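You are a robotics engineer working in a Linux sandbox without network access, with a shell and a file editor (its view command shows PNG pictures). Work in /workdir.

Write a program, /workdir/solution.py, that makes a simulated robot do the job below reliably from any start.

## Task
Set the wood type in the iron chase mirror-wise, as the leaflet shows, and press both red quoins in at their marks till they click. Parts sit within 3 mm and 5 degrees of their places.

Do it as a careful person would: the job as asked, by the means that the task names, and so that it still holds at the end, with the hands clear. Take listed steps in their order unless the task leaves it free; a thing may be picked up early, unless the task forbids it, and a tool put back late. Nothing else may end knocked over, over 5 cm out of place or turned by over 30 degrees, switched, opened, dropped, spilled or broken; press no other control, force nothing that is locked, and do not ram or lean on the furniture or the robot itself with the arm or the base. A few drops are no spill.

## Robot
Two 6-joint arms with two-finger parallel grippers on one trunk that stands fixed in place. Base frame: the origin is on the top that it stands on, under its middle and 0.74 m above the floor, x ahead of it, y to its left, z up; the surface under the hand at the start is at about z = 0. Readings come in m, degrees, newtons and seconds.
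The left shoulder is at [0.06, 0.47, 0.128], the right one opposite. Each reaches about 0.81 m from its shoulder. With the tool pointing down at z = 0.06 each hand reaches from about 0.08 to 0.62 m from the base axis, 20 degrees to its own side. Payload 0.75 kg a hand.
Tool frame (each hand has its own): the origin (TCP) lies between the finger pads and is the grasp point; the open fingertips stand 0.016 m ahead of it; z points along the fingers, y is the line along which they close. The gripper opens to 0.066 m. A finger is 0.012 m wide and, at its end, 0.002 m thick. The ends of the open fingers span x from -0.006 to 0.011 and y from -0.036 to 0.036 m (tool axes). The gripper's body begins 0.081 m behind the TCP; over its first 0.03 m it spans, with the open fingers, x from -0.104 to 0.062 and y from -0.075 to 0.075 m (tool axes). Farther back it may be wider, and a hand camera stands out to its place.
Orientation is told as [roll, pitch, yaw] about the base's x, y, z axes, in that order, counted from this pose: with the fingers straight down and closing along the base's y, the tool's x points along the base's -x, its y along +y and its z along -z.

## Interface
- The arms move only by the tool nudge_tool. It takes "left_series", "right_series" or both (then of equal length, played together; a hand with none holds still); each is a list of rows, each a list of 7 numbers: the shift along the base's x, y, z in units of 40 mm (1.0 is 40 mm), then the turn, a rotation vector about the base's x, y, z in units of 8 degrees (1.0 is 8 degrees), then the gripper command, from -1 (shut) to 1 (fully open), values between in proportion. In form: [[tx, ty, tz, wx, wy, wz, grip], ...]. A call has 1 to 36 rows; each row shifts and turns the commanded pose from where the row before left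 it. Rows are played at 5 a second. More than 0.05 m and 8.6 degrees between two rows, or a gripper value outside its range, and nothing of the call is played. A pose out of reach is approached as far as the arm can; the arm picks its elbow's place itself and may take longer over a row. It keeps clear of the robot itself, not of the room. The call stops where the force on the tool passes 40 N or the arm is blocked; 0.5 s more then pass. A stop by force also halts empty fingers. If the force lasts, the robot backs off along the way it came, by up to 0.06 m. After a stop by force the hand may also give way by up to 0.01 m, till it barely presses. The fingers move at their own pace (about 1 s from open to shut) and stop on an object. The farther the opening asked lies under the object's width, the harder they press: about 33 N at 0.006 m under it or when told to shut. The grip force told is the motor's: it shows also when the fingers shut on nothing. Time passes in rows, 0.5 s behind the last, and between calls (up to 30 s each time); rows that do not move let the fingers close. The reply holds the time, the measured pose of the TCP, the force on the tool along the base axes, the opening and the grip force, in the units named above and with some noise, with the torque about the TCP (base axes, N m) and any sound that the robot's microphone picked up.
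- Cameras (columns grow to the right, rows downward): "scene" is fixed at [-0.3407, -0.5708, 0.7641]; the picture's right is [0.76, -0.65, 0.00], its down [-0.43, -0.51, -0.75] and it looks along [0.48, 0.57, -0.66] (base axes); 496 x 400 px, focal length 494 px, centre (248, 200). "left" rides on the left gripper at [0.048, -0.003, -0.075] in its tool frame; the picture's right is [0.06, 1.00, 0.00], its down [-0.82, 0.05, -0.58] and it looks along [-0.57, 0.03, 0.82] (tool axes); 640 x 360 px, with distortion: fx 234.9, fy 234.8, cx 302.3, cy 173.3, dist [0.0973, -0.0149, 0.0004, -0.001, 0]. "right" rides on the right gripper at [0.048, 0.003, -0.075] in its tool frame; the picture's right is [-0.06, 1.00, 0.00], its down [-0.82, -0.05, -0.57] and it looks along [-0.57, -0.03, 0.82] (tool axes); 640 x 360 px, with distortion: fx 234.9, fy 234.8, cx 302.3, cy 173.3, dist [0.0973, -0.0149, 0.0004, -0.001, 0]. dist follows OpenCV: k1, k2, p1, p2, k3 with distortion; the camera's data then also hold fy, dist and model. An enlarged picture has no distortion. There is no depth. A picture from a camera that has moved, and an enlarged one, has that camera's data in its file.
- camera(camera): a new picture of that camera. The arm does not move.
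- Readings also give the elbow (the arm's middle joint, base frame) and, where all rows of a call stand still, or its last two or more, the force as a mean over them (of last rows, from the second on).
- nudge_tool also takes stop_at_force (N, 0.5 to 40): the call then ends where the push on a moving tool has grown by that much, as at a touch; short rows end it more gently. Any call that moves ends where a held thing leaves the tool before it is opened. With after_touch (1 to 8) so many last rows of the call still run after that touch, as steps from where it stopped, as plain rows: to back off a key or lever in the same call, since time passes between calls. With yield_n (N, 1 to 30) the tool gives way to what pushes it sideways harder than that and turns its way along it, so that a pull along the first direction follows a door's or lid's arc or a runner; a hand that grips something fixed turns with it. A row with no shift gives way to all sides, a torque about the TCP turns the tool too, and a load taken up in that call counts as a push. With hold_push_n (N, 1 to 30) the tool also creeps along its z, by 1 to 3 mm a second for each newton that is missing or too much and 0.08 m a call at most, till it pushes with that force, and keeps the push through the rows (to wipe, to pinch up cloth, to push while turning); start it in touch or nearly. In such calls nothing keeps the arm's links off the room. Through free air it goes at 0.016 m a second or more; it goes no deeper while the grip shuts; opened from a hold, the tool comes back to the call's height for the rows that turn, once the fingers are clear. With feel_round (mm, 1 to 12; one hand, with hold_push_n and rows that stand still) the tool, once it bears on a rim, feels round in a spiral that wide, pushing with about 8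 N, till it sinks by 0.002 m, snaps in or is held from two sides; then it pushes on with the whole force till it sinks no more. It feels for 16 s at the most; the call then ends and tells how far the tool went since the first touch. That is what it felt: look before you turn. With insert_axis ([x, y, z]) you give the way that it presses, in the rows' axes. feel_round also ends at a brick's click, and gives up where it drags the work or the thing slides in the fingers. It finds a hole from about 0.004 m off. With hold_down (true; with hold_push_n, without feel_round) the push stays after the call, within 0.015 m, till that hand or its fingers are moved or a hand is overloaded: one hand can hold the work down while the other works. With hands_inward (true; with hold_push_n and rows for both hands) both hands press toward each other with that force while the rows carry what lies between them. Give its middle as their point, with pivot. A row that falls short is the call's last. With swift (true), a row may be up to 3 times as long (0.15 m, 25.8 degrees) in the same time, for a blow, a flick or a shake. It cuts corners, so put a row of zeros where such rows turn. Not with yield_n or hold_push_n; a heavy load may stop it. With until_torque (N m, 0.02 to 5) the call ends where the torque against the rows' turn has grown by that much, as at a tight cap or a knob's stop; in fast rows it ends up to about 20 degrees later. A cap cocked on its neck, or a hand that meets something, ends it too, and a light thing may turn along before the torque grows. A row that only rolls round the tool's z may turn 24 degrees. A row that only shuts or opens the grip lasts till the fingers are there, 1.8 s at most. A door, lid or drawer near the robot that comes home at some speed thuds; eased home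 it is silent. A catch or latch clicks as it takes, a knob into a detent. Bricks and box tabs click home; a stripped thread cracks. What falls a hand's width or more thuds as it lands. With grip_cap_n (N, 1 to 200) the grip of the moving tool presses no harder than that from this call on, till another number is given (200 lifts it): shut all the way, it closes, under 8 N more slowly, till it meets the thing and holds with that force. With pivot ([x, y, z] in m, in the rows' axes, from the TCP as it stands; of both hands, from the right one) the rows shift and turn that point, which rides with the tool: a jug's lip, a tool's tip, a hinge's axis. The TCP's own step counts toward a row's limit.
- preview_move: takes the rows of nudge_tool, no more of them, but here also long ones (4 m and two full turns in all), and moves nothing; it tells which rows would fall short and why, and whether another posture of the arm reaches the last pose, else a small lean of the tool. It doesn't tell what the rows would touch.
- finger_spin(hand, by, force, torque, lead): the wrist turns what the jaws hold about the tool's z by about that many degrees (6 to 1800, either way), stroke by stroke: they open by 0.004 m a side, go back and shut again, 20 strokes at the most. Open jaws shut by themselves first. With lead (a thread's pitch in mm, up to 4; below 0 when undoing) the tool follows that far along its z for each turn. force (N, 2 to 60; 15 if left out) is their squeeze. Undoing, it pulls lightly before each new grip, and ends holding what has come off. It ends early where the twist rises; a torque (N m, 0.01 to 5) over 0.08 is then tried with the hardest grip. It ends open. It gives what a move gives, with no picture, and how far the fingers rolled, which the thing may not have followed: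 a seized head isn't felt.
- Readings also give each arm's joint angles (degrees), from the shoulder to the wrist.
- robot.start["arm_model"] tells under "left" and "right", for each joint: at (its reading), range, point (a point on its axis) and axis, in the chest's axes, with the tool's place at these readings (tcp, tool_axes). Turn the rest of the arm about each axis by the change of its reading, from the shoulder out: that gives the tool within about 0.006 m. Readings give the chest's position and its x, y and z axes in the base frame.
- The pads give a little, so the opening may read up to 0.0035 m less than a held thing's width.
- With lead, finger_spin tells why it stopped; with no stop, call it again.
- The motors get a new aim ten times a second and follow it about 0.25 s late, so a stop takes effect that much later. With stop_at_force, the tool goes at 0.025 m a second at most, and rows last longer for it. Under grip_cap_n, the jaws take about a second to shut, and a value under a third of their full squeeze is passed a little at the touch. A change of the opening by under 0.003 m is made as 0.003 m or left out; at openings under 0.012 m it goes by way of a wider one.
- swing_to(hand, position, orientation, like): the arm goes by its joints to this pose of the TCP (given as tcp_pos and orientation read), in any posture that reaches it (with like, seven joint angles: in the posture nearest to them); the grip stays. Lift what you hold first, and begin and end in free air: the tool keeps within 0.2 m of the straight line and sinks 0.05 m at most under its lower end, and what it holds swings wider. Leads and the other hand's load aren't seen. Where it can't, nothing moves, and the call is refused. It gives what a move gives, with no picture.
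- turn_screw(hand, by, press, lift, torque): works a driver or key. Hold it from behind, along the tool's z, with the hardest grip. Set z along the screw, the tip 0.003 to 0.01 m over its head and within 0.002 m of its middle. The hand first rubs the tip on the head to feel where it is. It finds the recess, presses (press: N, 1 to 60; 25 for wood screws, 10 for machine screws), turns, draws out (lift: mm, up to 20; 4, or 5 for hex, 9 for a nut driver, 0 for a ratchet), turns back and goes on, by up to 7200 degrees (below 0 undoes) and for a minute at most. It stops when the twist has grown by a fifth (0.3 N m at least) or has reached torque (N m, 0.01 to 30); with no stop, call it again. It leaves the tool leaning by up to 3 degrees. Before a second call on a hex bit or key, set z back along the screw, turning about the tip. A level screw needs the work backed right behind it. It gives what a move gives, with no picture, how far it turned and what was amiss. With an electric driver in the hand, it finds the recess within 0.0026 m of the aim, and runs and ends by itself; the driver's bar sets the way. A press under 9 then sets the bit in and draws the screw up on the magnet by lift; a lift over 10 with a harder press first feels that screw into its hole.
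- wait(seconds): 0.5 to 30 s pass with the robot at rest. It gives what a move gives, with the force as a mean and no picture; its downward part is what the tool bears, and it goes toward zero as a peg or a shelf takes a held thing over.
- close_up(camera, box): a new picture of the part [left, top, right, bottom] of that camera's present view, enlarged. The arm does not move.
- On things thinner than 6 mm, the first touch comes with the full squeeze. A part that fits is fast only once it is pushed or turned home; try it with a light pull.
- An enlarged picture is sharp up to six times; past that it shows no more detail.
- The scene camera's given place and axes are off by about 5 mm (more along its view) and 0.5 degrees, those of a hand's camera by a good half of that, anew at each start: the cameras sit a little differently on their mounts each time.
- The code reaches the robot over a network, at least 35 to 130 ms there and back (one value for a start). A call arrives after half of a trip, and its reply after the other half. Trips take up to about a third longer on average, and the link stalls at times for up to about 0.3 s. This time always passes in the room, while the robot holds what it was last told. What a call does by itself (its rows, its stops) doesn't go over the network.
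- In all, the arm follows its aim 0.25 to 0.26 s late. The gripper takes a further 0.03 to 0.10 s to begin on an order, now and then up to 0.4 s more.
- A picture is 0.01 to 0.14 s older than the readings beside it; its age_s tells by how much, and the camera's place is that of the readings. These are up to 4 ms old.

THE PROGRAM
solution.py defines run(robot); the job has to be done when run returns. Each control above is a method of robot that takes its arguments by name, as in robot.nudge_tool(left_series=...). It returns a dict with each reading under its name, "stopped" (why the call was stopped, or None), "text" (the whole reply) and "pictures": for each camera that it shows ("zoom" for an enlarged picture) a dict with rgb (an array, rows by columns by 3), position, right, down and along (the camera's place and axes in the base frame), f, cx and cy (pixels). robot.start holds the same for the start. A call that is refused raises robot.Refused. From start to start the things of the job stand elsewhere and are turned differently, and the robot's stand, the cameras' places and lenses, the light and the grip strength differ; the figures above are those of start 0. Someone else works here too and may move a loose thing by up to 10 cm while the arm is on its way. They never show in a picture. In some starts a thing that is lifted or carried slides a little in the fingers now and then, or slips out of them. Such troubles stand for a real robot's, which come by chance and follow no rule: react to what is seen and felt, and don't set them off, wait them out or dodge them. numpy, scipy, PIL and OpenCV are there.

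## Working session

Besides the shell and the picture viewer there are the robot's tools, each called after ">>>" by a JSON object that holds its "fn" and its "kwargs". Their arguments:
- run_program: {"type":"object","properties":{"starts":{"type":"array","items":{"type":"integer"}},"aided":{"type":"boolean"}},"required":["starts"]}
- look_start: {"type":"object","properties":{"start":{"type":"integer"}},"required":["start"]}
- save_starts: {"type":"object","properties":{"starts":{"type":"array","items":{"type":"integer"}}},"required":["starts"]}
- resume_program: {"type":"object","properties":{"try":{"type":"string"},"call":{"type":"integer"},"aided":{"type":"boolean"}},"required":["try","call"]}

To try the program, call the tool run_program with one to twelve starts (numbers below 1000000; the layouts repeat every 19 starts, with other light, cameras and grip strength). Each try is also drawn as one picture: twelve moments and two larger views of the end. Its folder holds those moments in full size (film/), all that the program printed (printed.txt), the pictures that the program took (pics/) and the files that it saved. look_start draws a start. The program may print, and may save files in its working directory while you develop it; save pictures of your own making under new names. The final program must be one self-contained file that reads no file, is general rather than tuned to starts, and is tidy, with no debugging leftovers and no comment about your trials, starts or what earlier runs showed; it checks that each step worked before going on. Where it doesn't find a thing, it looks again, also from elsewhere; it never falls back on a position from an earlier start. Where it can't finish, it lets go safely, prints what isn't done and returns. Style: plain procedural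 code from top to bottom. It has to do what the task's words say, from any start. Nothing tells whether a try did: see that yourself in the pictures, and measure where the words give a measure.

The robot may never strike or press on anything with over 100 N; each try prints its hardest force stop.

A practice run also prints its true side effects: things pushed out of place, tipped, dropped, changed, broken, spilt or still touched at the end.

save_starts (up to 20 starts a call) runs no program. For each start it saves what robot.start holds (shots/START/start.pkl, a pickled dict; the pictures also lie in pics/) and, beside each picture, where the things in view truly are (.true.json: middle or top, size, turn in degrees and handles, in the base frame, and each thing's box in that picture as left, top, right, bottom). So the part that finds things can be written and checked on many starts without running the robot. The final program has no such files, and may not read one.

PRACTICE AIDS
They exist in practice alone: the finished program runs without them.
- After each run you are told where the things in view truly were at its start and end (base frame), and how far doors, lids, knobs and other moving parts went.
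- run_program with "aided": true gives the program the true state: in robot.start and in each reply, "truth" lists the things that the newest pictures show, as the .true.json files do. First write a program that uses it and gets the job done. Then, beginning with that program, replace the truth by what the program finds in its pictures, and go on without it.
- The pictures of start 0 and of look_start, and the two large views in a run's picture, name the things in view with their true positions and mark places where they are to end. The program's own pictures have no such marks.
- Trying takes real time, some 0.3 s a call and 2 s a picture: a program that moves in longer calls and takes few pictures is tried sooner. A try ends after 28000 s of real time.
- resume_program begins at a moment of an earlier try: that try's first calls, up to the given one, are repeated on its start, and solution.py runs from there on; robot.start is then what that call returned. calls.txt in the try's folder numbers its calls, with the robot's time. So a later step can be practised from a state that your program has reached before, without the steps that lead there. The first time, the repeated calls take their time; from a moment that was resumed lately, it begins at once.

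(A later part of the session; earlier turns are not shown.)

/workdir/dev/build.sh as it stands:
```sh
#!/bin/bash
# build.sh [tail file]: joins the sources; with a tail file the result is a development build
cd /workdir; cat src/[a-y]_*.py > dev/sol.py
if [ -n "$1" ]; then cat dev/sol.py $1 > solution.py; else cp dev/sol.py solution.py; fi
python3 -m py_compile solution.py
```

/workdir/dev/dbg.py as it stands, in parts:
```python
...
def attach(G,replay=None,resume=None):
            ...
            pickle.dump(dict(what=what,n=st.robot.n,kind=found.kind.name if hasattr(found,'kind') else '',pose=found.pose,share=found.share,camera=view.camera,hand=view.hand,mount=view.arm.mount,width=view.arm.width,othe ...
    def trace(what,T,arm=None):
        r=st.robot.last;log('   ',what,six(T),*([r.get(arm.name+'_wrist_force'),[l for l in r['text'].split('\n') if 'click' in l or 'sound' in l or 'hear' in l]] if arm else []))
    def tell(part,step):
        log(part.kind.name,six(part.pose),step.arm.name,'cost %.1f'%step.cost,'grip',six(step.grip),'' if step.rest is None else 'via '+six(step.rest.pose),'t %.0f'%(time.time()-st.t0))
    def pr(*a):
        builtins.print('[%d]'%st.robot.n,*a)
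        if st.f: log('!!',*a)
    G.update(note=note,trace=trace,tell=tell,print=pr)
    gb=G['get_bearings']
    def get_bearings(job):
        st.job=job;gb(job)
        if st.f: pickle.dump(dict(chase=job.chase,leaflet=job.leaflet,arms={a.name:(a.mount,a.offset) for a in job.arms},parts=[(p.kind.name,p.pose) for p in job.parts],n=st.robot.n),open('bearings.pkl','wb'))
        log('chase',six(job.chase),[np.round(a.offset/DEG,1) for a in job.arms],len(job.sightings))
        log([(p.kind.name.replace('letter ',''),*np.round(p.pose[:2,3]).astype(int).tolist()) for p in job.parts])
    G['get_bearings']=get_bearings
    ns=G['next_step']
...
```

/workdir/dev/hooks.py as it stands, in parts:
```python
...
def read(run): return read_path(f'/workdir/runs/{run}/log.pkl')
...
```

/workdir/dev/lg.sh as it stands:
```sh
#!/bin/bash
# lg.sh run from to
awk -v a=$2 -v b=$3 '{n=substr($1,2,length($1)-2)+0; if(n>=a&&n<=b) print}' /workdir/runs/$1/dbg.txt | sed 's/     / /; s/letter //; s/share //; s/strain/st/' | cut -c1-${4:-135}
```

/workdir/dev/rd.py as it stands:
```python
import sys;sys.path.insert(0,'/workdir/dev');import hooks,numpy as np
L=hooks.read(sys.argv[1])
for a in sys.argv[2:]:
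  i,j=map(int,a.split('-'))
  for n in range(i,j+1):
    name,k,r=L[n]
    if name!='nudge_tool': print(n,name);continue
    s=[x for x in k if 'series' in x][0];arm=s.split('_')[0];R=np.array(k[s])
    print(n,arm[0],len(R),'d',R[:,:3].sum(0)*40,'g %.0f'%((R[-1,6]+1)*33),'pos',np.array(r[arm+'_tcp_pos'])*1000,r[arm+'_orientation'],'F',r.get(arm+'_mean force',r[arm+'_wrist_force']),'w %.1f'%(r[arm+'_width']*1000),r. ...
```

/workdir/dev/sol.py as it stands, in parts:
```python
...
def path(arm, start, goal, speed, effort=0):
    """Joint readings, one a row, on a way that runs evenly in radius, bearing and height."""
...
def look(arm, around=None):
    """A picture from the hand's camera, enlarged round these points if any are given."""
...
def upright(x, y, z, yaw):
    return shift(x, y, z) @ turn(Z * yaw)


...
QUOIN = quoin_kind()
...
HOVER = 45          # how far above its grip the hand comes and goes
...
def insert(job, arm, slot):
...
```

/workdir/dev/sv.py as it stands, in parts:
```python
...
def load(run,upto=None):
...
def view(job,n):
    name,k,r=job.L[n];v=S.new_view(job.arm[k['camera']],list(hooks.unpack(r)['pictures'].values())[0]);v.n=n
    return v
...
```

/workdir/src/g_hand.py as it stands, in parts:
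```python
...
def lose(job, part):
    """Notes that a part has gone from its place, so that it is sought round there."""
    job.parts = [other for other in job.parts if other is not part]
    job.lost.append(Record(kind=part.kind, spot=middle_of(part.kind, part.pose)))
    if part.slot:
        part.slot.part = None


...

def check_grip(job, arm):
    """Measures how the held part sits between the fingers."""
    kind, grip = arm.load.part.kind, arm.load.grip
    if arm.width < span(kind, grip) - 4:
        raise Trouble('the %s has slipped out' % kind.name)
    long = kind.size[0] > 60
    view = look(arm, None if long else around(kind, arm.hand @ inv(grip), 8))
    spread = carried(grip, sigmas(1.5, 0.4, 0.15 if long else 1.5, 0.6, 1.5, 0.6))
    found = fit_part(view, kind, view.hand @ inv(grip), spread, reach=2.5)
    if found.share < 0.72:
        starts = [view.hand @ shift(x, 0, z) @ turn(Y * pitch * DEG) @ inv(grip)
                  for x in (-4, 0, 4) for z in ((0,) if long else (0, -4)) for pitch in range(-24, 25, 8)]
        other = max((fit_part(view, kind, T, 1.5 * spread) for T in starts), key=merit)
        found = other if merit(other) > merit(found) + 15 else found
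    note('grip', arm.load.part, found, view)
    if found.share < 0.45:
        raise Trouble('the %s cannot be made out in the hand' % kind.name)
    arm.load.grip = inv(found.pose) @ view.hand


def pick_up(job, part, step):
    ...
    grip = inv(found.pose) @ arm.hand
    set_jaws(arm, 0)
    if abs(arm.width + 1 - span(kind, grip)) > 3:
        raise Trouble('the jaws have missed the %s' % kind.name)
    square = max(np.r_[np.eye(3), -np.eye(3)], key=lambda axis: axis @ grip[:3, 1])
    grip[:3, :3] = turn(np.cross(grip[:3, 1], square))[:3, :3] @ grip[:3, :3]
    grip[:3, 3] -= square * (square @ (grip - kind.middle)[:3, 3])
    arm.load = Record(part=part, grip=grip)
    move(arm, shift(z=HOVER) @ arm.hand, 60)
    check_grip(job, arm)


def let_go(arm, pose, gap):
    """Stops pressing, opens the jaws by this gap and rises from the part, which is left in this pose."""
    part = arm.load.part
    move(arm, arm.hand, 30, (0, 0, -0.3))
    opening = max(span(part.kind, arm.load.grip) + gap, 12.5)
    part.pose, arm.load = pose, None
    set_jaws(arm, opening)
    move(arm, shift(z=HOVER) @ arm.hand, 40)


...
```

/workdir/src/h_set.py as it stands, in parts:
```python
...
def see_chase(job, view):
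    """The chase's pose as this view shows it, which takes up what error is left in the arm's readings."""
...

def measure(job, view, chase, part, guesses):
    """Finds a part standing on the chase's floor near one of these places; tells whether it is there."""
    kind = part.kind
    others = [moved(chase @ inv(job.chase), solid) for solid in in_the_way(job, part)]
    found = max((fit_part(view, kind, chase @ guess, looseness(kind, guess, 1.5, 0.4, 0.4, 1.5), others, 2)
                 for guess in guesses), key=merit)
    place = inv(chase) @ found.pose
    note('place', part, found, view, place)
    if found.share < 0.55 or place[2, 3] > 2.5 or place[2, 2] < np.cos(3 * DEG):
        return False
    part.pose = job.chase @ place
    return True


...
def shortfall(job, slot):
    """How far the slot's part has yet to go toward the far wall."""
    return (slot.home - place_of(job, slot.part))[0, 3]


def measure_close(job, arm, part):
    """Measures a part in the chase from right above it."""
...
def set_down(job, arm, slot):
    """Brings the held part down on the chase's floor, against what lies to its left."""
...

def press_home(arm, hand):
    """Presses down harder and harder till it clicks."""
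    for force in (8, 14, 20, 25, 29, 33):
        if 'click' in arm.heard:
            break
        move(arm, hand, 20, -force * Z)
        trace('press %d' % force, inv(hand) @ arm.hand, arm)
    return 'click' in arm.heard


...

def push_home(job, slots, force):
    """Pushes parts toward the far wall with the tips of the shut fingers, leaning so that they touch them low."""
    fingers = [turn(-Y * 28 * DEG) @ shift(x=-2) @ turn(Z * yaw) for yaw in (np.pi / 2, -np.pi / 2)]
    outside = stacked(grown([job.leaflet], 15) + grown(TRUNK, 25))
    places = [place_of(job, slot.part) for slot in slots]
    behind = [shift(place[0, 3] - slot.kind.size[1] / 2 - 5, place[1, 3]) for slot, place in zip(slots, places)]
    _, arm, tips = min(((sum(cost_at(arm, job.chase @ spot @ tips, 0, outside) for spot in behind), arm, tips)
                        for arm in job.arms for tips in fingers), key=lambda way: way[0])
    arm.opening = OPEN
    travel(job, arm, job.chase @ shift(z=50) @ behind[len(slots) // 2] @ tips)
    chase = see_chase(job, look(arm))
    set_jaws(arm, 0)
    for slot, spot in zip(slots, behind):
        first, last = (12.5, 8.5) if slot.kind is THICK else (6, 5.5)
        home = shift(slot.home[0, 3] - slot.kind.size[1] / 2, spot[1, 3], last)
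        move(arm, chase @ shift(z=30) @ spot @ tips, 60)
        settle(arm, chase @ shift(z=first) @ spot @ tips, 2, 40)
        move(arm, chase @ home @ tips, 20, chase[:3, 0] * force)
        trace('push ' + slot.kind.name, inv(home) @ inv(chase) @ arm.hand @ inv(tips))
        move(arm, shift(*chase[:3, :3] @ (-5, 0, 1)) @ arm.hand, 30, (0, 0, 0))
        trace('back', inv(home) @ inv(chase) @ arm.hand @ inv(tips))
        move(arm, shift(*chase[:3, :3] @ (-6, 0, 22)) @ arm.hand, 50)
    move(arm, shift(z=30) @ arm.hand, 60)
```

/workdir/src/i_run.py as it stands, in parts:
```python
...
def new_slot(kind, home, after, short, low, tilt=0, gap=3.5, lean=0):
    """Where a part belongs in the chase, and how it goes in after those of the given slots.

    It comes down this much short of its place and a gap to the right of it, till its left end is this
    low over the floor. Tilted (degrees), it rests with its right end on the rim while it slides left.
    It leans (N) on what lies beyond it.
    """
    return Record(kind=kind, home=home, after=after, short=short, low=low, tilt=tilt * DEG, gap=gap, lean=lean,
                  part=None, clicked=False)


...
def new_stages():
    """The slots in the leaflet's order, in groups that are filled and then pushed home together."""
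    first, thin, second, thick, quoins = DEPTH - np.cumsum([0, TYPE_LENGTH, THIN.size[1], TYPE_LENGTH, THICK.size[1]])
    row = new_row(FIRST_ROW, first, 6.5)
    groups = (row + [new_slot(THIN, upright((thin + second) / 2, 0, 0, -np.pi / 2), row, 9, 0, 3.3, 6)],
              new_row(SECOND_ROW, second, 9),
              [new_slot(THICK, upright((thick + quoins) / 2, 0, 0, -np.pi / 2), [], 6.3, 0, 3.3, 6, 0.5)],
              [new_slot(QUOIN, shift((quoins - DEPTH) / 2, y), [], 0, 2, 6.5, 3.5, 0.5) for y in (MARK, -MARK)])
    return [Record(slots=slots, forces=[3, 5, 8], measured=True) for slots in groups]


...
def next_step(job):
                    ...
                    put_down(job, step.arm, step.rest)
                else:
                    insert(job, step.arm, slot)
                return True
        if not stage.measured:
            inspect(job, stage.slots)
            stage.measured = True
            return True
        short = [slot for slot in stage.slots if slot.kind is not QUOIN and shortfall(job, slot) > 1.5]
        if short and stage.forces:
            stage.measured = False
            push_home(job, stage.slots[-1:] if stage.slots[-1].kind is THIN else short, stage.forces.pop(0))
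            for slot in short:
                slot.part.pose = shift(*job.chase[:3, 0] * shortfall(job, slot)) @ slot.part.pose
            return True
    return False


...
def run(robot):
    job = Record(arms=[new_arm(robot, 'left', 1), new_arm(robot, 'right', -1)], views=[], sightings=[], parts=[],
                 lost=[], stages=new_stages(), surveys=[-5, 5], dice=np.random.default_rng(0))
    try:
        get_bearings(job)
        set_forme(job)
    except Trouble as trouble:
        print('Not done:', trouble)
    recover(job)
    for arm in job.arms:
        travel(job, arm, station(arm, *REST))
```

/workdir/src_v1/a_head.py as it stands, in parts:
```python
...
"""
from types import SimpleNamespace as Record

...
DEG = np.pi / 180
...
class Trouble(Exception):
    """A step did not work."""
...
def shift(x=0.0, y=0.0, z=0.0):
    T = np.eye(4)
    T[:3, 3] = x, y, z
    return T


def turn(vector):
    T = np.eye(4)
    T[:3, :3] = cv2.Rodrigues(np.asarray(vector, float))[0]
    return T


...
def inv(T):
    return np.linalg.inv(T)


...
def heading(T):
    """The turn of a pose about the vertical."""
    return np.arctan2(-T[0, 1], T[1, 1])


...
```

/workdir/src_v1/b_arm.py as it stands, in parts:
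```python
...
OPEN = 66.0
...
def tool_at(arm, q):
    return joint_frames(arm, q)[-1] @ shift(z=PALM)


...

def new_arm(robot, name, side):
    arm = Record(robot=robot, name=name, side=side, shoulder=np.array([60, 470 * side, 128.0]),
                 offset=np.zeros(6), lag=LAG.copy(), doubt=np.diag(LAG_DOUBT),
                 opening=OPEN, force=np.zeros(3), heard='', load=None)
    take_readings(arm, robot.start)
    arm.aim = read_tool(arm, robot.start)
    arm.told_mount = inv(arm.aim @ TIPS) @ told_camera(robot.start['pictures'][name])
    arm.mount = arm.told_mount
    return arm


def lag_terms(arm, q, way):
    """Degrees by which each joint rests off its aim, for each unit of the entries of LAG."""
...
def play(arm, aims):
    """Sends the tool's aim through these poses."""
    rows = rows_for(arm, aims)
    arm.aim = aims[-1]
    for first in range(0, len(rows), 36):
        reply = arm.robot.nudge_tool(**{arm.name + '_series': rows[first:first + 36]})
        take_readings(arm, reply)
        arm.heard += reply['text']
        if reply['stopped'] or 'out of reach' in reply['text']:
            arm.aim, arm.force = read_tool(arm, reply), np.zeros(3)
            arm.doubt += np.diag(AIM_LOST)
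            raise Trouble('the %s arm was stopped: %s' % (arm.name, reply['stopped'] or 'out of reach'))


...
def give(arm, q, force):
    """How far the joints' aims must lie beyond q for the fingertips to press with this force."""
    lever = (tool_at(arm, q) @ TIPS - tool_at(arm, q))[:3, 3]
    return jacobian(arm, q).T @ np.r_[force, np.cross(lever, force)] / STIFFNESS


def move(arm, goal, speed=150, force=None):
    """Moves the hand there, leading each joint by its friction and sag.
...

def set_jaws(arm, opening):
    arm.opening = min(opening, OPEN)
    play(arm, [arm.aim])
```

```bash
cd /workdir && dev/lg.sh 019_start2 620 900 150
```

```text
[624] quoin 165.2 11.9 8.0 115.8 21.4 -115.8 left cost 45.1 grip 0.0 0.0 11.0 69.3 -69.3 -69.3 via 143.1 -3.8 8.0 -92.1 51.1 92.1 t 1326
[628] identify quoin 0.97 n 269 st 1.0 | 167.8 12.7 8.2 116.2 20.6 -115.9
[630] second quoin 0.97 n 269 st 0.0 | 167.7 12.6 8.3 116.2 20.6 -115.9
[634] grip quoin 0.97 n 204 st 0.2 | moved -0.5 -0.0 -0.3 -0.0 0.1 0.0 | grip -0.8 -0.3 11.0 69.3 -69.3 -69.3 w 20.9
[637] grip quoin 0.95 n 203 st 0.0 | moved -0.0 -0.0 0.1 0.0 -0.1 0.0 | grip -0.7 -0.3 11.1 69.3 -69.2 -69.3 w 20.9
[665] quoin 142.3 -2.1 8.0 -92.1 51.1 92.1 left cost 17.8 grip 0.0 0.0 11.0 94.0 -0.0 -153.5 via 438.5 304.0 0.0 -0.0 -0.0 -144.0 t 1366
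[670] identify quoin 0.97 n 220 st 0.2 | 142.8 -2.6 8.8 -91.9 51.2 92.0
[672] second quoin 0.98 n 220 st 0.0 | 142.7 -2.7 8.9 -91.9 51.2 92.0
[678] grip quoin 0.99 n 172 st 0.4 | moved -0.9 -0.0 -0.2 -0.1 0.2 -0.0 | grip -0.4 -0.0 11.2 -94.1 0.2 153.4 w 42.8
[683] grip quoin 0.92 n 173 st 0.1 | moved -0.1 0.0 -0.1 -0.1 0.5 0.0 | grip -0.5 -0.0 11.2 -93.4 0.3 153.8 w 42.8
[688] quoin 459.5 -144.9 8.3 -54.4 77.6 53.4 right cost 45.0 grip 0.0 0.0 11.0 69.6 -68.9 -68.9 via 126.4 0.9 8.0 32.6 85.7 -32.6 t 1410
[692] identify quoin 0.83 n 269 st 0.4 | 462.9 -143.8 7.4 -53.7 77.8 54.1
[694] second quoin 0.91 n 269 st 0.1 | 462.7 -143.9 7.3 -53.7 77.7 54.1
[698] grip quoin 0.84 n 199 st 1.0 | moved -1.3 0.1 -0.4 0.1 0.1 -0.1 | grip -1.1 -1.0 10.9 69.3 -68.9 -68.9 w 20.9
[703] grip quoin 0.71 n 200 st 0.0 | moved 0.0 0.0 0.0 0.1 -0.1 -0.0 | grip -1.1 -0.9 10.9 69.3 -68.8 -68.8 w 20.9
[731] quoin 125.7 0.2 8.0 32.6 85.7 -32.6 right cost 17.0 grip 0.0 0.0 11.0 0.0 -52.0 0.0 via 145.3 -64.1 0.0 0.0 0.0 120.5 t 1464
[734] identify quoin 0.87 n 292 st 1.3 | 127.7 2.6 7.6 32.7 85.6 -32.2
[736] second quoin 0.83 n 338 st 0.1 | 127.7 2.6 7.6 32.7 85.5 -32.2
[741] grip quoin 0.70 n 255 st 0.2 | moved -0.6 0.0 -0.1 -0.1 0.1 -0.0 | grip 0.6 -0.0 11.3 0.0 -52.2 0.1 w 42.8
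[744] grip quoin 0.82 n 256 st 0.1 | moved -0.1 0.0 -0.2 -0.0 -0.4 0.1 | grip 0.5 -0.1 11.5 0.1 -51.7 0.0 w 42.8
[749] quoin 145.3 -64.1 0.0 0.0 0.0 120.5 left cost 0.0 grip 0.0 0.0 14.0 0.0 0.0 0.0  t 1503
[753] identify quoin 0.96 n 282 st 1.0 | 148.8 -67.7 0.3 -0.1 -0.2 -59.4
[755] second quoin 0.96 n 282 st 0.1 | 148.8 -67.7 0.6 -0.2 0.1 120.6
[760] grip quoin 0.70 n 272 st 0.8 | moved -0.9 -0.0 0.5 0.1 0.8 0.0 | grip 0.6 0.0 13.0 -0.1 -0.7 -0.0 w 42.8
[762] grip quoin 0.76 n 272 st 0.1 | moved 0.0 -0.0 -0.1 0.2 -0.3 0.0 | grip 0.5 0.1 13.1 -0.2 -0.4 -0.0 w 42.8
[763] chase  0.88 n 219 st 0.3 | -0.1 0.1 -0.3 0.1 0.3 -0.2
[765] near -0.6 -4.2 7.7 0.2 0.1 0.2
[766] low -0.4 -2.8 0.9 0.3 0.4 0.0
[767] left -0.5 -0.6 3.6 -6.8 0.4 0.3
[768] down -0.5 -0.5 1.3 -0.2 0.5 0.4
[769] press 8 -0.7 -0.4 -1.2 -0.1 0.1 0.0 [1.7, -7.0, 13.5] ['heard: snap']
[770] press 14 -0.7 -0.5 -1.3 -0.1 0.0 -0.1 [3.3, -7.8, 17.3] []
[771] press 20 -0.8 -0.4 -2.7 -0.3 0.0 -0.1 [5.2, -16.1, 25.2] []
[772] press 25 -0.8 -0.4 -2.9 -0.1 -0.1 -0.1 [-1.7, 0.4, 17.8] []
[773] press 29 -0.8 -0.5 -3.2 -0.2 0.0 -0.2 [3.6, -10.1, 24.7] []
[774] press 33 -0.9 -0.3 -3.8 -0.2 0.0 -0.1 [2.1, -10.6, 26.6] []
[779] chase  0.86 n 292 st 0.3 | 0.1 0.1 -0.1 0.1 0.2 -0.2
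[780] place quoin 0.98 n 222 st 0.9 | -53.3 45.4 0.0 -0.0 0.0 0.4
[780] quoin 439.0 304.2 0.0 -0.0 -0.0 -144.0 left cost 0.0 grip 0.0 0.0 14.0 0.0 0.0 0.0  t 1592
[784] identify quoin 0.84 n 282 st 2.2 | 442.9 305.5 -0.9 0.3 0.2 -143.8
[786] second quoin 0.90 n 282 st 0.1 | 442.8 305.5 -1.2 0.3 0.2 -143.8
[791] grip quoin 0.79 n 274 st 0.3 | moved 0.3 -0.0 0.5 -0.0 0.6 -0.1 | grip -0.2 0.0 12.9 0.0 -0.6 0.1 w 42.8
[794] grip quoin 0.72 n 274 st 0.1 | moved 0.0 -0.1 -0.1 0.1 -0.1 -0.0 | grip -0.2 0.1 12.9 -0.1 -0.4 0.1 w 42.8
[795] chase  0.80 n 109 st 0.1 | 0.1 0.7 0.1 0.0 0.1 -0.1
[800] near -0.5 -3.0 7.2 0.5 0.2 0.2
[801] low -1.0 -2.0 0.4 0.2 0.4 -0.2
[802] left -0.8 -1.1 4.2 -6.9 0.6 0.1
[803] down -1.0 -0.9 2.2 -0.4 0.6 0.3
[804] press 8 -0.3 0.1 -0.1 -0.1 0.3 -0.2 [0.5, -2.5, 11.6] []
[805] press 14 -0.5 0.1 -0.5 -0.1 0.0 -0.3 [2.1, -7.7, 19.5] []
[806] press 20 -0.4 -0.5 -1.9 -0.3 0.0 -0.3 [4.6, -14.1, 22.3] ['heard: snap']
[807] press 25 -0.4 -0.5 -2.1 -0.3 0.1 -0.4 [-1.7, 1.5, 21.0] []
[808] press 29 -0.7 -0.4 -2.8 -0.2 0.2 -0.4 [1.9, -7.6, 24.3] []
[809] press 33 -0.7 -0.6 -5.0 -0.3 0.1 -0.4 [2.6, -8.6, 25.4] []
[814] chase  0.82 n 229 st 0.8 | 0.0 0.6 -0.3 -0.4 0.2 0.1
[815] place quoin 0.94 n 225 st 6.4 | -53.1 -45.4 0.9 -0.0 0.2 -0.7
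[819] chase  0.71 n 256 st 1.2 | -1.8 -1.3 -0.0 -0.2 0.6 0.0
[819] place & 0.69 n 378 st 5.2 | 38.9 67.6 2.2 1.2 0.4 -89.8
[819] place wide spacer 0.80 n 59 st 2.5 | 39.1 37.7 0.3 0.2 -0.0 -90.7
[819] place S 0.71 n 279 st 4.2 | 39.2 11.6 1.5 2.0 0.3 -89.7
[819] place T 0.68 n 227 st 3.3 | 39.4 -14.5 0.4 1.0 -0.6 -90.1
[819] place O 0.68 n 296 st 3.6 | 39.4 -42.3 0.9 1.2 -1.0 -89.7
[819] place P 0.78 n 249 st 5.5 | 39.1 -71.9 2.0 0.7 -1.0 -89.9
[819] place thin reglet 0.97 n 187 st 1.7 | 14.0 -0.2 0.7 0.8 -1.5 -90.0
[822] chase  0.87 n 185 st 0.2 | -0.6 -0.8 -0.6 -0.1 -0.0 0.0
[822] place narrow spacer 0.92 n 77 st 0.6 | -10.9 78.4 0.1 0.1 -0.4 -90.4
[822] place S 0.75 n 283 st 0.8 | -10.8 56.5 1.0 0.4 0.1 -89.7
[822] place T 0.68 n 229 st 4.0 | -10.8 30.3 1.6 0.2 -1.1 -90.3
[822] place N 0.78 n 327 st 1.3 | -10.4 2.2 0.8 1.0 -0.6 -90.0
[822] place I 0.83 n 237 st 0.4 | -10.6 -21.3 1.1 0.1 -0.5 -90.0
[822] place R 0.77 n 343 st 2.8 | -10.7 -43.2 1.4 0.8 -0.6 -89.6
[822] place P 0.77 n 280 st 2.5 | -10.5 -72.3 1.2 0.3 -1.1 -89.7
[824] chase  0.86 n 329 st 0.3 | -0.1 -0.2 -0.6 0.1 0.2 0.1
[824] place thick reglet 0.68 n 292 st 1.5 | -38.5 10.8 -0.8 0.1 0.7 -90.0
[826] chase  0.70 n 512 st 0.1 | -0.2 -0.6 -0.4 -0.0 0.2 -0.0
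[826] place quoin 0.82 n 311 st 6.9 | -53.9 44.8 0.7 0.1 0.7 0.3
[826] place quoin 0.87 n 322 st 3.3 | -53.3 -45.2 1.4 -0.1 -0.2 -0.6
[828] END & -1.3 0.7 2.2 0.2 | wide spacer -1.1 -0.2 0.3 -0.7 | S -1.0 -0.3 1.5 0.3 | T -0.8 0.0 0.4 -0.1 | O -0.8 -0.3 0.9 0.3 | P -1.1 -0.3 2.0 0.1 
[828] END narrow spacer -1.1 -0.4 0.1 -0.4 | S -1.0 0.0 1.0 0.3 | T -1.0 0.4 1.6 -0.3 | N -0.6 -0.3 0.8 0.0 | I -0.8 -0.2 1.1 0.0 | R -0.9 -0.2 1.4 0.
[828] END thick reglet -1.2 -10.8 -0.8 -0.0
[828] END quoin -0.3 -1.4 0.7 0.3 | quoin -0.1 -0.8 1.4 -0.6
```

```bash
cd /workdir && python3 dev/rd.py 019_start2 765-778 800-813; python3 - <<'E'
import sys;sys.path.insert(0,'dev');import hooks
L=hooks.read('019_start2');print(L[810][2]['text']);print(L[810][2].keys())
import glob
for r in sorted(glob.glob('runs/01[5-9]_*')):
    try: L=hooks.read(r[5:])
    except Exception as e: continue
    print(r,len(L),[(n,x[2]['heard']) for n,x in enumerate(L) if x[2].get('heard')],[(n,x[2]['stopped'][:50]) for n,x in enumerate(L) if x[2].get('stopped')])
E
```

```text
765 l 7 d [ -2.3    3.04 -22.41] g 0 pos [230.5  47.3  52.7] [6.2, -0.5, 178.2] F [1.07, -1.96, 3.99] w 42.8  
766 l 7 d [ 2.91  2.36 -8.22] g 0 pos [230.8  47.9  45.8] [6.1, -0.8, 178.0] F [-0.21, -3.12, 13.47] w 42.8  
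767 l 8 d [ 4.51  8.14 15.55] g 0 pos [230.7  50.1  45.7] [6.7, -0.7, 178.3] F [4.12, -24.61, -3.7] w 42.8  
768 l 11 d [ -0.44  -6.82 -17.76] g 0 pos [230.7  46.9  43.8] [0.1, -1.1, 178.4] F [-6.01, 2.3, 2.67] w 42.8  
769 l 10 d [-9.25 -0.82 -6.42] g 0 pos [230.   46.5  42.6] [0.2, -1.2, 178.4] F [2.35, -6.13, 12.12] w 42.8 snap 
770 l 10 d [-0.49  4.76 -7.02] g 0 pos [230.   46.4  42.5] [0.2, -1.1, 178.3] F [3.08, -9.0, 17.87] w 42.8  
771 l 10 d [-1.24  3.3  -6.44] g 0 pos [229.9  46.6  41.1] [0.4, -1.1, 178.3] F [5.83, -16.09, 24.27] w 42.8  
772 l 10 d [ 0.72 -1.86 -1.7 ] g 0 pos [229.9  46.5  40.9] [0.2, -1.0, 178.3] F [-1.11, 0.91, 18.13] w 42.8  
773 l 9 d [-1.24  3.19 -4.83] g 0 pos [229.9  46.4  40.6] [0.3, -1.1, 178.2] F [3.25, -9.29, 25.0] w 42.8  
774 l 9 d [-0.55  1.57 -3.62] g 0 pos [229.8  46.6  40. ] [0.3, -1.1, 178.3] F [2.93, -10.54, 26.98] w 42.8  
775 l 10 d [  7.19 -21.77  50.97] g 0 pos [229.9  46.7  39.8] [0.5, -1.1, 178.4] F [1.66, -4.0, -10.89] w 42.8  
776 l 1 d [0. 0. 0.] g 48 pos [230.   46.5  40.4] [0.6, -1.1, 178.4] F [1.66, -3.4, -5.59] w 47.9  
777 l 10 d [-1.89  4.97 34.03] g 48 pos [229.7  46.8  85.5] [0.5, -1.2, 178.3] F [-0.3, 0.2, -1.8] w 47.9  
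778 l 1 d [0. 0. 0.] g 66 pos [230.   47.   85.5] [0.4, -1.1, 178.3] F [1.07, -2.63, -0.67] w 65.9  
800 l 7 d [ -1.26   2.92 -25.65] g 0 pos [230.2 -41.2  52.2] [5.7, -0.4, 178.3] F [0.88, -3.14, 3.85] w 42.8  
801 l 7 d [ 3.97  2.49 -8.97] g 0 pos [229.7 -40.8  45.3] [6.0, -0.5, 177.9] F [-0.63, -4.98, 7.56] w 42.8  
802 l 8 d [ 5.8   7.88 21.66] g 0 pos [230.  -39.8  46.4] [6.6, -0.7, 178.2] F [2.89, -25.33, -5.27] w 42.8  
803 l 11 d [ -1.16  -6.53 -23.79] g 0 pos [229.8 -42.9  44.8] [0.1, -1.0, 178.4] F [-7.32, 6.6, 2.53] w 42.8  
804 l 10 d [-11.59  -1.12  -8.08] g 0 pos [229.6 -42.8  44.7] [0.2, -1.3, 178.2] F [0.34, -2.14, 11.4] w 42.8  
805 l 10 d [-0.55  3.88 -8.96] g 0 pos [229.3 -42.8  44.3] [0.2, -1.0, 178.1] F [1.86, -8.81, 19.59] w 42.8  
806 l 10 d [-0.42  3.33 -8.26] g 0 pos [229.4 -43.3  42.9] [0.4, -1.0, 178.1] F [3.31, -13.82, 22.05] w 42.8 snap 
807 l 10 d [ 0.2  -0.72 -3.55] g 0 pos [229.4 -43.3  42.7] [0.4, -1.1, 178.0] F [-1.55, 2.09, 20.43] w 42.8  
808 l 9 d [-0.9   1.99 -5.49] g 0 pos [229.2 -43.3  42. ] [0.3, -1.2, 178.0] F [1.23, -6.37, 24.07] w 42.8  
809 l 9 d [-1.07  3.16 -6.46] g 0 pos [229.1 -43.4  39.8] [0.4, -1.1, 178.0] F [2.25, -9.28, 25.4] w 42.8  
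810 l 10 d [  6.6  -22.41  68.78] g 0 pos [229.7 -43.6  44.2] [0.7, -1.0, 178.0] F [-2.05, 4.76, -6.14] w 42.8 pop 
811 l 1 d [0. 0. 0.] g 48 pos [230.2 -45.   44.5] [1.1, -0.8, 178.0] F [1.55, -5.14, -2.9] w 47.9  
812 l 10 d [-0.64  3.59 35.11] g 48 pos [231.2 -43.8  91.1] [1.2, -0.8, 177.9] F [2.1, -4.4, -0.1] w 47.9  
813 l 1 d [0. 0. 0.] g 66 pos [231.3 -43.   91.4] [1.0, -0.9, 177.9] F [0.24, -0.79, -0.87] w 65.9  
time_s: 1356.3
left_tcp_pos: [0.2297, -0.0436, 0.0442]
left_orientation: [0.7, -1.0, 178.0]
left_wrist_force: [-2.1, 4.2, -5.6]
left_mean force: [-2.05, 4.76, -6.14]
left_wrist_torque: [-0.19, 0.04, -0.01]
left_width: 0.0428
left_grip_force: 33.2
left_joint angles: [71.3, 42.6, 0.0, 59.8, 1.2, 77.3, -111.0]
left_elbow: [0.139, 0.236, 0.3081]
right_tcp_pos: [0.3378, -0.4421, 0.1658]
right_orientation: [1.3, 0.7, 3.3]
right_wrist_force: [0.0, 0.1, 0.4]
right_mean force: [-0.37, 0.09, -0.11]
right_wrist_torque: [-0.01, 0.0, -0.03]
right_width: 0.0558
right_grip_force: 0.0
right_joint angles: [4.8, -13.2, 0.0, 116.3, 1.4, 77.6, 1.1]
right_elbow: [0.05, -0.471, 0.4341]
left joints allow a turn about the tool's z of: [60.0, -280.0]
chest position: [-0.0, -0.0002, 0.1279]
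chest axes: [[1.0, 0.0, 0.0], [0.0, 1.0, 0.0], [0.0, 0.0, 1.0]]
heard: pop
dict_keys(['stopped', 'text', 'time_s', 'left_tcp_pos', 'left_orientation', 'left_wrist_force', 'left_mean force', 'left_wrist_torque', 'left_width', 'left_grip_force', 'left_joint angles', 'left_elbow', 'right_tcp_pos', 'right_orientation', 'right_wrist_force', 'right_mean force', 'right_wrist_torque', 'right_width', 'right_grip_force', 'right_joint angles', 'right_elbow', "left joints allow a turn about the tool's z of", 'chest position', 'chest axes', 'heard', 'pictures'])
runs/016_start0 513 [] []
runs/016_start1 888 [] [(865, 'stopped in row 7 (left hand): the held thing left ')]
runs/017_start0 319 [] []
runs/017_start1 3099 [] [(306, 'stopped in row 6 (left hand): the held thing left ')]
runs/017_start2 342 [] []
runs/017_start3 3071 [] []
runs/018_start10 155 [] []
runs/018_start11 141 [] []
runs/018_start12 147 [] []
runs/018_start13 154 [] []
runs/018_start2 154 [] []
runs/018_start3 141 [] []
runs/018_start4 146 [] []
runs/018_start5 159 [] []
runs/018_start6 147 [] []
runs/018_start7 131 [] []
runs/018_start8 140 [] []
runs/018_start9 149 [] []
runs/019_start0 808 [] [(542, 'stopped in row 5 (left hand): the force on the too')]
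runs/019_start1 1102 [(608, 'thud')] []
runs/019_start2 829 [(769, 'snap'), (806, 'snap'), (810, 'pop')] []
runs/019_start3 478 [] []
```

```bash
cd /workdir && python3 dev/rd.py 016_start1 860-867; python3 dev/rd.py 017_start1 300-308; dev/lg.sh 017_start1 290 312; for r in 016_start0 016_start1 017_start0 017_start1 017_start2 017_start3 019_start0 019_start1 019_start2 019_start3; do echo $r $(grep -c ' grip .*moved' runs/$r/dbg.txt); grep ' grip .*moved' runs/$r/dbg.txt | awk '{for(i=1;i<=NF;i++) if($i=="moved"){a=$(i+1);b=$(i+3);c=$(i+5); if(a*a>6||b*b>3||c*c>9) print}}' | cut -c1-140 | head -8; done
```

```text
860 close_up
861 l 9 d [ 27.61 -42.27 -42.21] g 22 pos [174.7 243.8  46.3] [0.4, -2.3, -55.6] F [1.2, 0.4, 0.4] w 22.3  
862 camera
863 l 7 d [ -0.18  -0.31 -20.74] g 22 pos [174.5 244.3  25.7] [0.5, -2.2, -55.6] F [-2.7, 5.8, -2.0] w 22.3  
864 l 1 d [0. 0. 0.] g 0 pos [174.9 244.1  25.8] [0.6, -2.3, -55.6] F [-0.89, 3.12, -0.55] w 7.4  
865 l 8 d [-0.02  1.87 44.92] g 0 pos [174.9 244.5  70.9] [0.7, -2.3, -55.6] F [-0.5, -0.5, -0.2] w 0.0  stopped in row 7 (left hand): the held thing left the tool; 
866 l 5 d [ 1.14 -2.22 10.14] g 0 pos [176.2 241.2  79.8] [0.6, -3.0, -55.5] F [0.5, -1.6, -1.6] w 0.0  
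867 l 7 d [ -1.57   3.93 107.51] g 66 pos [174.3 244.5 184.1] [1.0, -1.8, -63.5] F [-1.1, -0.6, -2.9] w 66.0  
300 camera
301 close_up
302 l 6 d [  4.47  -0.98 -24.23] g 56 pos [ 73.1 205.6  44.7] [1.8, -1.7, -138.1] F [0.7, 0.1, -1.4] w 56.1  
303 close_up
304 l 7 d [  0.12   0.08 -20.88] g 56 pos [ 73.7 207.   25. ] [1.8, -1.8, -138.2] F [-0.2, 2.6, 0.1] w 56.1  
305 l 1 d [0. 0. 0.] g 0 pos [ 73.7 206.8  25.1] [1.9, -1.8, -138.0] F [-0.07, 0.73, -0.22] w 41.2  
306 l 8 d [ 0.29  1.15 46.01] g 0 pos [ 73.6 206.2  70.7] [2.0, -1.9, -138.0] F [1.0, -0.2, 0.8] w 0.0  stopped in row 6 (left hand): the held thing left the tool; 
307 l 5 d [ 0.19 -2.25  9.31] g 0 pos [ 73.6 204.   79.2] [2.6, -2.4, -138.1] F [1.1, 1.0, -0.8] w 0.0  
308 l 14 d [  2.23   1.53 106.85] g 66 pos [ 75.7 203.2 184.9] [1.0, -2.2, -87.2] F [0.7, -0.8, -1.2] w 66.0  
[291] push thin reglet 0.5 1.0 -0.2 -0.1 0.5 0.4
[297] chase  0.76 n 240 st 0.7 | -1.0 -1.8 -0.6 -0.2 0.2 0.0
[297] place & 0.70 n 368 st 4.9 | 39.2 67.1 2.5 0.3 0.3 -90.0
[297] place wide spacer 0.98 n 25 st 0.3 | 40.2 36.9 0.6 0.3 -0.5 -90.0
[297] place S 0.67 n 290 st 8.2 | 39.2 10.7 2.7 0.5 -0.3 -89.8
[297] place T 0.71 n 210 st 10.4 | 39.7 -14.4 2.2 1.6 -0.9 -89.9
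[297] place O 0.66 n 281 st 10.6 | 39.6 -42.1 1.5 1.7 -0.3 -89.8
[297] place P 0.75 n 258 st 10.0 | 39.5 -71.4 2.3 1.3 -0.7 -89.6
[297] place thin reglet 0.94 n 525 st 7.8 | 14.1 0.3 0.4 0.1 -1.0 -90.0
[297] narrow spacer 75.8 218.0 0.1 -0.2 -0.2 -137.0 left cost 0.0 grip 0.0 0.0 7.5 0.0 0.0 180.0  t 589
[301] identify narrow spacer 0.69 n 190 st 3.6 | 78.5 216.8 1.4 -1.3 -0.1 -136.4
[303] second narrow spacer 0.77 n 190 st 1.0 | 78.6 216.8 0.6 -1.5 -0.1 -136.4
[306] !! Trying again: the left arm was stopped: stopped in row 6 (left hand): the held thing left the tool; the commanded pose is now 
016_start0 40
016_start1 74
[201]     grip letter T share 0.57 n 240 strain 17.5 | moved -2.5 0.1 -0.3 0.2 -0.4 -0.1 | grip 3.1 -0.1 11.3 -0.2 0.5 0.1 w 41.2
[203]     grip letter T share 0.59 n 243 strain 14.7 | moved 0.2 -0.0 -1.6 0.3 -3.1 -0.2 | grip 3.0 -0.1 12.9 -0.5 3.5 0.3 w 41.2
[306]     grip thin reglet share 0.71 n 211 strain 13.5 | moved -0.4 -0.1 1.0 -0.5 3.8 -0.2 | grip 0.6 -0.2 3.6 -3.7 -2.0 -179.9 w 7.4
[314]     grip thin reglet share 0.71 n 212 strain 10.6 | moved -0.8 -0.1 0.7 -0.4 4.1 -0.1 | grip -0.2 -0.2 3.0 -10.1 -2.6 -179.6 w 7.4
[325]     grip thin reglet share 0.70 n 215 strain 12.3 | moved -0.3 -0.1 0.1 -0.5 3.6 0.1 | grip -0.5 -0.4 2.9 -15.8 -3.5 -179.2 w 7.4
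[334]     grip thin reglet share 0.68 n 213 strain 23.4 | moved 0.1 -0.3 -2.2 0.1 6.8 0.4 | grip 0.2 -0.6 5.1 26.3 3.4 177.6 w 7.4
[350]     grip thin reglet share 0.77 n 206 strain 9.7 | moved 0.8 0.2 2.4 -0.3 -1.3 0.3 | grip 2.3 -0.0 6.2 -0.7 0.6 179.9 w 7.4
[361]     grip thin reglet share 0.69 n 208 strain 13.1 | moved -0.4 0.0 0.4 -0.4 3.7 -0.3 | grip 1.9 -0.0 5.9 -5.2 -1.2 -179.7 w 7.4
017_start0 14
017_start1 16
[123]     grip letter & share 0.84 n 331 strain 11.0 | moved 0.9 0.1 -4.3 0.3 -2.1 -0.2 | grip 1.3 -0.1 15.7 -0.1 22.3 0.2 w 41.2
017_start2 2
017_start3 4
[222]     grip wide spacer share 0.74 n 94 strain 2.2 | moved -1.9 0.6 -3.1 -0.2 7.0 0.1 | grip 1.0 -0.6 11.3 0.2 -17.1 -0.1 w 41.2
019_start0 28
019_start1 66
[178]     grip letter S share 0.89 n 283 strain 1.8 | moved 0.2 -0.1 -1.9 -0.2 0.1 0.2 | grip -0.1 -0.1 11.7 -0.4 0.1 179.7 w 41.2
[464]     grip letter R share 0.91 n 291 strain 7.1 | moved 0.2 0.1 -2.9 0.2 -2.6 0.0 | grip 2.2 -0.1 12.9 -0.2 2.7 0.1 w 41.2
[552]     grip thick reglet share 0.88 n 213 strain 5.0 | moved -3.3 0.1 -0.0 -0.1 -0.6 -0.1 | grip 3.6 -0.1 10.1 0.1 0.4 0.1 w 11.5
019_start2 46
019_start3 16
[294]     grip thin reglet share 0.81 n 195 strain 2.7 | moved 3.1 -0.1 0.1 -0.1 1.6 -0.0 | grip 3.4 0.1 7.2 1.6 0.6 179.9 w 7.3
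```

```bash
cd /workdir && rm -rf src_v2 && cp -r src src_v2 && python3 - <<'E'
import re
def sub(f,a,b,n=1):
    s=open(f).read();assert s.count(a)>=1,(f,a);open(f,'w').write(s.replace(a,b) if n==0 else s.replace(a,b,n))
f='src/b_arm.py'
sub(f,"def new_arm(robot, name, side):","def new_arm(robot, name, side, sounds):")
sub(f,"heard='', load=None)","sounds=sounds, load=None)")
sub(f,"        arm.heard += reply['text']\n","        arm.sounds += re.findall('snap|pop|thud', str(reply.get('heard')))\n")
sub(f,'''def set_jaws(arm, opening):''','''def ease_off(arm, weight):
    """Takes the aim back to the hand, which friction holds where it is, and leaves it this weight (N)."""
    arm.force = -weight * Z
    q = arm.q + give(arm, arm.q, arm.force)
    play(arm, [tool_at(arm, q - lag_terms(arm, q, np.zeros(6)) @ arm.lag * DEG)] * 3)


def set_jaws(arm, opening):''')
sub('src/a_head.py',"from types import","import re\nfrom types import")
f='src/g_hand.py'
sub(f,"    move(arm, arm.hand, 30, (0, 0, -0.3))\n","    ease_off(arm, 1.5)\n")
sub(f,'''    """Measures how the held part sits between the fingers."""''','''    """Measures how the held part sits between the fingers; tells whether it could be made out."""''')
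sub(f,'''    if found.share < 0.45:
        raise Trouble('the %s cannot be made out in the hand' % kind.name)
    arm.load.grip = inv(found.pose) @ view.hand
''','''    if found.share > 0.45:
        arm.load.grip = inv(found.pose) @ view.hand
    return found.share > 0.45
''')
sub(f,'''    move(arm, shift(z=HOVER) @ arm.hand, 60)
    check_grip(job, arm)
''','''    move(arm, shift(z=HOVER) @ arm.hand, 60)
    check_grip(job, arm)
''')
f='src/h_set.py'
sub(f,'''def measure(job, view''','''def standing(kind, place):
    """A place in the chase, set right for a part that stands flat on its floor and between its walls."""
    return upright(place[0, 3], place[1, 3] * (kind.size[0] < 60), 0, heading(place))


def measure(job, view''')
sub(f,"    part.pose = job.chase @ place\n","    part.pose = job.chase @ standing(kind, place)\n")
sub(f,'''        check_grip(job, arm)
        chase = see_chase(job, look(arm))
        settle''','''        if not check_grip(job, arm):
            raise Trouble('the %s cannot be made out in the hand' % slot.kind.name)
        chase = see_chase(job, look(arm))
        settle''')
s=open(f).read()
a=s.index("def press_home");b=s.index("def push_home")
s=s[:a]+'''def press_home(arm):
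    """Presses the held quoin down, harder and harder; tells whether it clicked."""
    for force in (7, 11, 15, 19, 23, 26, 29, 32):
        before = len(arm.sounds)
        move(arm, arm.hand, 20, -force * Z)
        trace('press %d' % force, inv(job_chase(arm)) @ arm.hand @ inv(arm.load.grip), arm)
        if 'snap' in arm.sounds[before:]:
            return True
    return False


def insert(job, arm, slot):
    part = arm.load.part
    chase = set_down(job, arm, slot)
    if part.kind is QUOIN and not press_home(arm):
        raise Trouble('the quoin does not click')
    before = len(arm.sounds)
    let_go(arm, job.chase @ standing(part.kind, inv(chase) @ arm.hand @ inv(arm.load.grip)), 4)
    set_jaws(arm, OPEN)
    if not measure_close(job, arm, part):
        lose(job, part)
        raise Trouble('the %s is not where it was set down' % part.kind.name)
    if 'pop' in arm.sounds[before:]:
        raise Trouble('the quoin has come loose again')
    slot.part, part.slot = part, slot


'''+s[b:]
s=s.replace("def push_home(job, slots, force):","def push_home(job, slots, force=2.5, lean=23):").replace("turn(-Y * 28 * DEG)","turn(-Y * lean * DEG)")
open(f,'w').write(s)
f='src/i_run.py'
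sub(f,"part=None, clicked=False)","part=None, tries=0)")
sub(f,"forces=[3, 5, 8]","pushes=3")
sub(f,"shortfall(job, slot) > 1.5]\n        if short and stage.forces:\n            stage.measured = False\n","shortfall(job, slot) > 2]\n        if short and stage.pushes:\n            stage.measured, stage.pushes = False, stage.pushes - 1\n")
sub(f," else short, stage.forces.pop(0))"," else short)")
sub(f,"    job = Record(arms=[new_arm(robot, 'left', 1), new_arm(robot, 'right', -1)], views","    sounds = []\n    job = Record(arms=[new_arm(robot, 'left', 1, sounds), new_arm(robot, 'right', -1, sounds)], views")
sub('dev/dbg.py',"G.update(note=note,","G.update(job_chase=lambda arm: st.job.chase,note=note,")
E
ls runs/019_start2/jobs; dev/lg.sh 019_start2 470 625 110 | grep -v "place\|second\|grip\|chase"; head -3 runs/019_start2/calls.txt; sed -n 520,523p runs/019_start2/calls.txt | cut -c1-150
```

```text
0112.pkl
0139.pkl
0164.pkl
0189.pkl
0214.pkl
0238.pkl
0262.pkl
0286.pkl
0295.pkl
0302.pkl
0326.pkl
0353.pkl
0378.pkl
0402.pkl
0425.pkl
0452.pkl
0478.pkl
0517.pkl
0519.pkl
0545.pkl
0555.pkl
0557.pkl
0576.pkl
0614.pkl
0642.pkl
0688.pkl
0709.pkl
0749.pkl
0780.pkl
0815.pkl
[470] low 2.8 -0.5 13.9 -0.1 0.2 0.1
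[471] left -1.4 0.5 15.6 -0.2 -0.1 0.2
[472] down -1.7 -0.6 3.0 -0.4 -0.2 0.0
[484] push narrow spacer -0.4 -0.2 -1.3 -0.2 0.4 0.4
[485] back -6.2 -0.6 0.4 -0.3 0.5 0.5
[489] push S -0.4 0.8 -0.6 0.0 0.3 0.7
[490] back -5.9 0.2 1.2 -0.2 0.4 0.7
[494] push T -0.5 0.3 -1.6 -0.1 0.6 0.7
[495] back -4.7 0.4 -0.3 -0.1 0.8 1.0
[499] push N -0.5 1.1 -0.4 -0.2 0.5 0.7
[500] back -6.5 0.7 0.6 -0.2 0.5 0.9
[504] push I -0.4 0.7 -0.2 0.0 0.6 0.6
[505] back -7.0 0.5 1.5 0.0 0.8 0.8
[509] push R -0.2 1.1 -0.8 -0.1 0.6 0.4
[510] back -5.9 1.4 0.6 0.0 0.7 0.4
[514] push P -0.2 0.3 -1.1 -0.1 0.5 0.4
[515] back -5.2 0.1 0.4 -0.1 0.8 0.4
[523] identify thick reglet 0.85 n 415 st 3.0 | 384.2 -314.7 -2.2 1.8 -0.2 -97.5
[536] near 6.4 -0.4 5.9 -0.0 0.0 0.1
[537] low 6.7 -0.3 0.0 -0.3 0.1 -0.2
[538] left -5.8 -2.8 3.4 0.1 -2.6 0.3
[539] down -7.0 -2.9 -1.1 0.1 0.0 0.0
[552] push thick reglet 0.1 0.7 1.4 -0.4 0.2 0.6
[553] back -4.7 2.7 2.8 -0.5 0.3 0.9
[561] identify quoin 0.80 n 220 st 1.4 | 406.0 -47.5 8.6 -30.0 85.6 31.9
[598] identify quoin 0.93 n 269 st 0.5 | 116.8 -0.1 7.9 -92.5 50.5 92.1
1 3.6 s nudge_tool
2 3.6 s camera
3 7.8 s nudge_tool
520 949.6 s nudge_tool
521 954.2 s nudge_tool
522 954.2 s camera
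523 954.6 s close_up
```

```bash
cd /workdir && cat > dev/t5.py <<'E'


import sys; sys.path.insert(0,'/workdir/dev')
import hooks, dbg
def after_resume(job):
    sounds=[]
    for a in job.arms: a.sounds=sounds
    slots=job.stages[1].slots
    for force in (2.5,4,5.5,7,9,12):
        for slot in (slots if force==2.5 else [slots[0],slots[4],slots[5]]):
            print('force',force,slot.kind.name)
            push_home(job,[slot],force,LEAN)
            slot.part.pose = shift(*job.chase[:3, 0] * shortfall(job, slot)) @ slot.part.pose
            arm=min(job.arms,key=lambda a:a.opening)
            set_jaws(arm,OPEN)
            if not measure_close(job,arm,slot.part): print('GONE');return
LEAN=23
dbg.attach(globals(), resume=lambda robot: '/workdir/runs/019_start2/jobs/0478.pkl')
E
dev/build.sh dev/t5.py
```

```text
(no output)
```

>>> {"fn": "resume_program", "kwargs": {"try": "019_start2", "call": 478}}

```text
start 2: the program ran to its end; ended at 1084 s after 142 calls; force stops 1, the hardest at 40 N; side effects: type is still touched; picture: runs/020_start2/film.png
truly, at the start (base frame, m): letter p block middle [0.448, -0.219, 0.012], turned 69.0 degrees; letter o block middle [0.323, 0.286, 0.012], turned 79.0 degrees; letter t block middle [0.093, -0.188, 0.012], turned -149.0 degrees; letter s block middle [0.176, 0.159, 0.012], turned -116.0 degrees; wide spacer middle [0.449, 0.076, 0.008], turned 168.0 degrees; ampersand block middle [0.479, -0.012, 0.012], turned -33.0 degrees; thin reglet middle [0.365, 0.193, 0.008], turned 39.0 degrees; letter p block middle [0.135, 0.297, 0.012], turned -143.0 degrees; letter r block middle [0.16, -0.331, 0.012], turned 9.0 degrees; letter i block middle [0.239, 0.252, 0.012], turned 145.0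 degrees; letter n block middle [0.123, -0.01, 0.012], turned -165.0 degrees; letter t block middle [0.478, 0.175, 0.012], turned -30.0 degrees; letter s block middle [0.317, -0.298, 0.012], turned 150.0 degrees; narrow spacer middle [0.128, 0.097, 0.008], turned 71.0 degrees; thick reglet middle [0.378, -0.316, 0.008], turned -98.0 degrees; wedge quoin middle [0.413, -0.042, 0.008], turned 129.0 degrees
truly, at the end (base frame, m): letter p block middle [0.325, -0.072, 0.024], turned -90.0 degrees; letter o block middle [0.325, -0.042, 0.024], turned 90.0 degrees; letter t block middle [0.325, -0.014, 0.024], turned -90.0 degrees; letter s block middle [0.325, 0.011, 0.024], turned -90.0 degrees; wide spacer middle [0.325, 0.037, 0.02], turned -90.0 degrees; ampersand block middle [0.325, 0.068, 0.024], turned -90.0 degrees; thin reglet middle [0.3, 0.0, 0.02], turned 90.0 degrees; letter p block middle [0.273, -0.072, 0.024], turned -90.0 degrees; letter r block middle [0.274, -0.044, 0.024], turned -90.0 degrees; letter i block middle [0.274, -0.022, 0.024], turned 90.0 degrees; letter n block middle [0.274, 0.002, 0.024], turned -90.0 degrees; letter t block middle [0.274, 0.03, 0.024], turned -90.0 degrees; letter s block middle [0.274, 0.056, 0.024], turned -90.0 degrees; narrow spacer middle [0.275, -0.035, 0.043], turned 89.0 degrees; thick reglet middle [0.378, -0.316, 0.008], turned -98.0 degrees; wedge quoin middle [0.413, -0.042, 0.008], turned 129.0 degrees
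[478] force 2.5 narrow spacer
[490] force 2.5 letter S
[502] force 2.5 letter T
[514] force 2.5 letter N
[526] force 2.5 letter I
[538] force 2.5 letter R
[550] force 2.5 letter P
[563] force 4 narrow spacer
[576] force 4 letter I
[588] force 4 letter R
[600] force 5.5 narrow spacer
[612] force 5.5 letter I
Traceback (most recent call last):
  File "/workdir/dev/dbg.py", line 68, in run
    (G.get('after_resume') or G['set_forme'])(job)
    ~~~~~~~~~~~~~~~~~~~~~~~~~~~~~~~~~~~~~~~~~^^^^^
  File "solution.py", line 1711, in after_resume
    push_home(job,[slot],force,LEAN)
    ~~~~~~~~~^^^^^^^^^^^^^^^^^^^^^^^
  File "solution.py", line 1528, in push_home
    settle(arm, chase @ shift(z=first) @ spot @ tips, 2, 40)
    ~~~~~~^^^^^^^^^^^^^^^^^^^^^^^^^^^^^^^^^^^^^^^^^^^^^^^^^^
  File "solution.py", line 267, in settle
    move(arm, goal, speed)
    ~~~~^^^^^^^^^^^^^^^^^^
  File "solution.py", line 256, in move
    play(arm, aims + [aims[-1] if touching else eased])
    ~~~~^^^^^^^^^^^^^^^^^^^^^^^^^^^^^^^^^^^^^^^^^^^^^^^
  File "solution.py", line 215, in play
    raise Trouble('the %s arm was stopped: %s' % (arm.name, reply['stopped'] or 'out of reach'))
<run_path>.Trouble: the left arm was stopped: stopped in row 8 (left hand): the force on the tool passed its limit at 40 N (the readings are from after the stop); the commanded pose is now the measured one
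```

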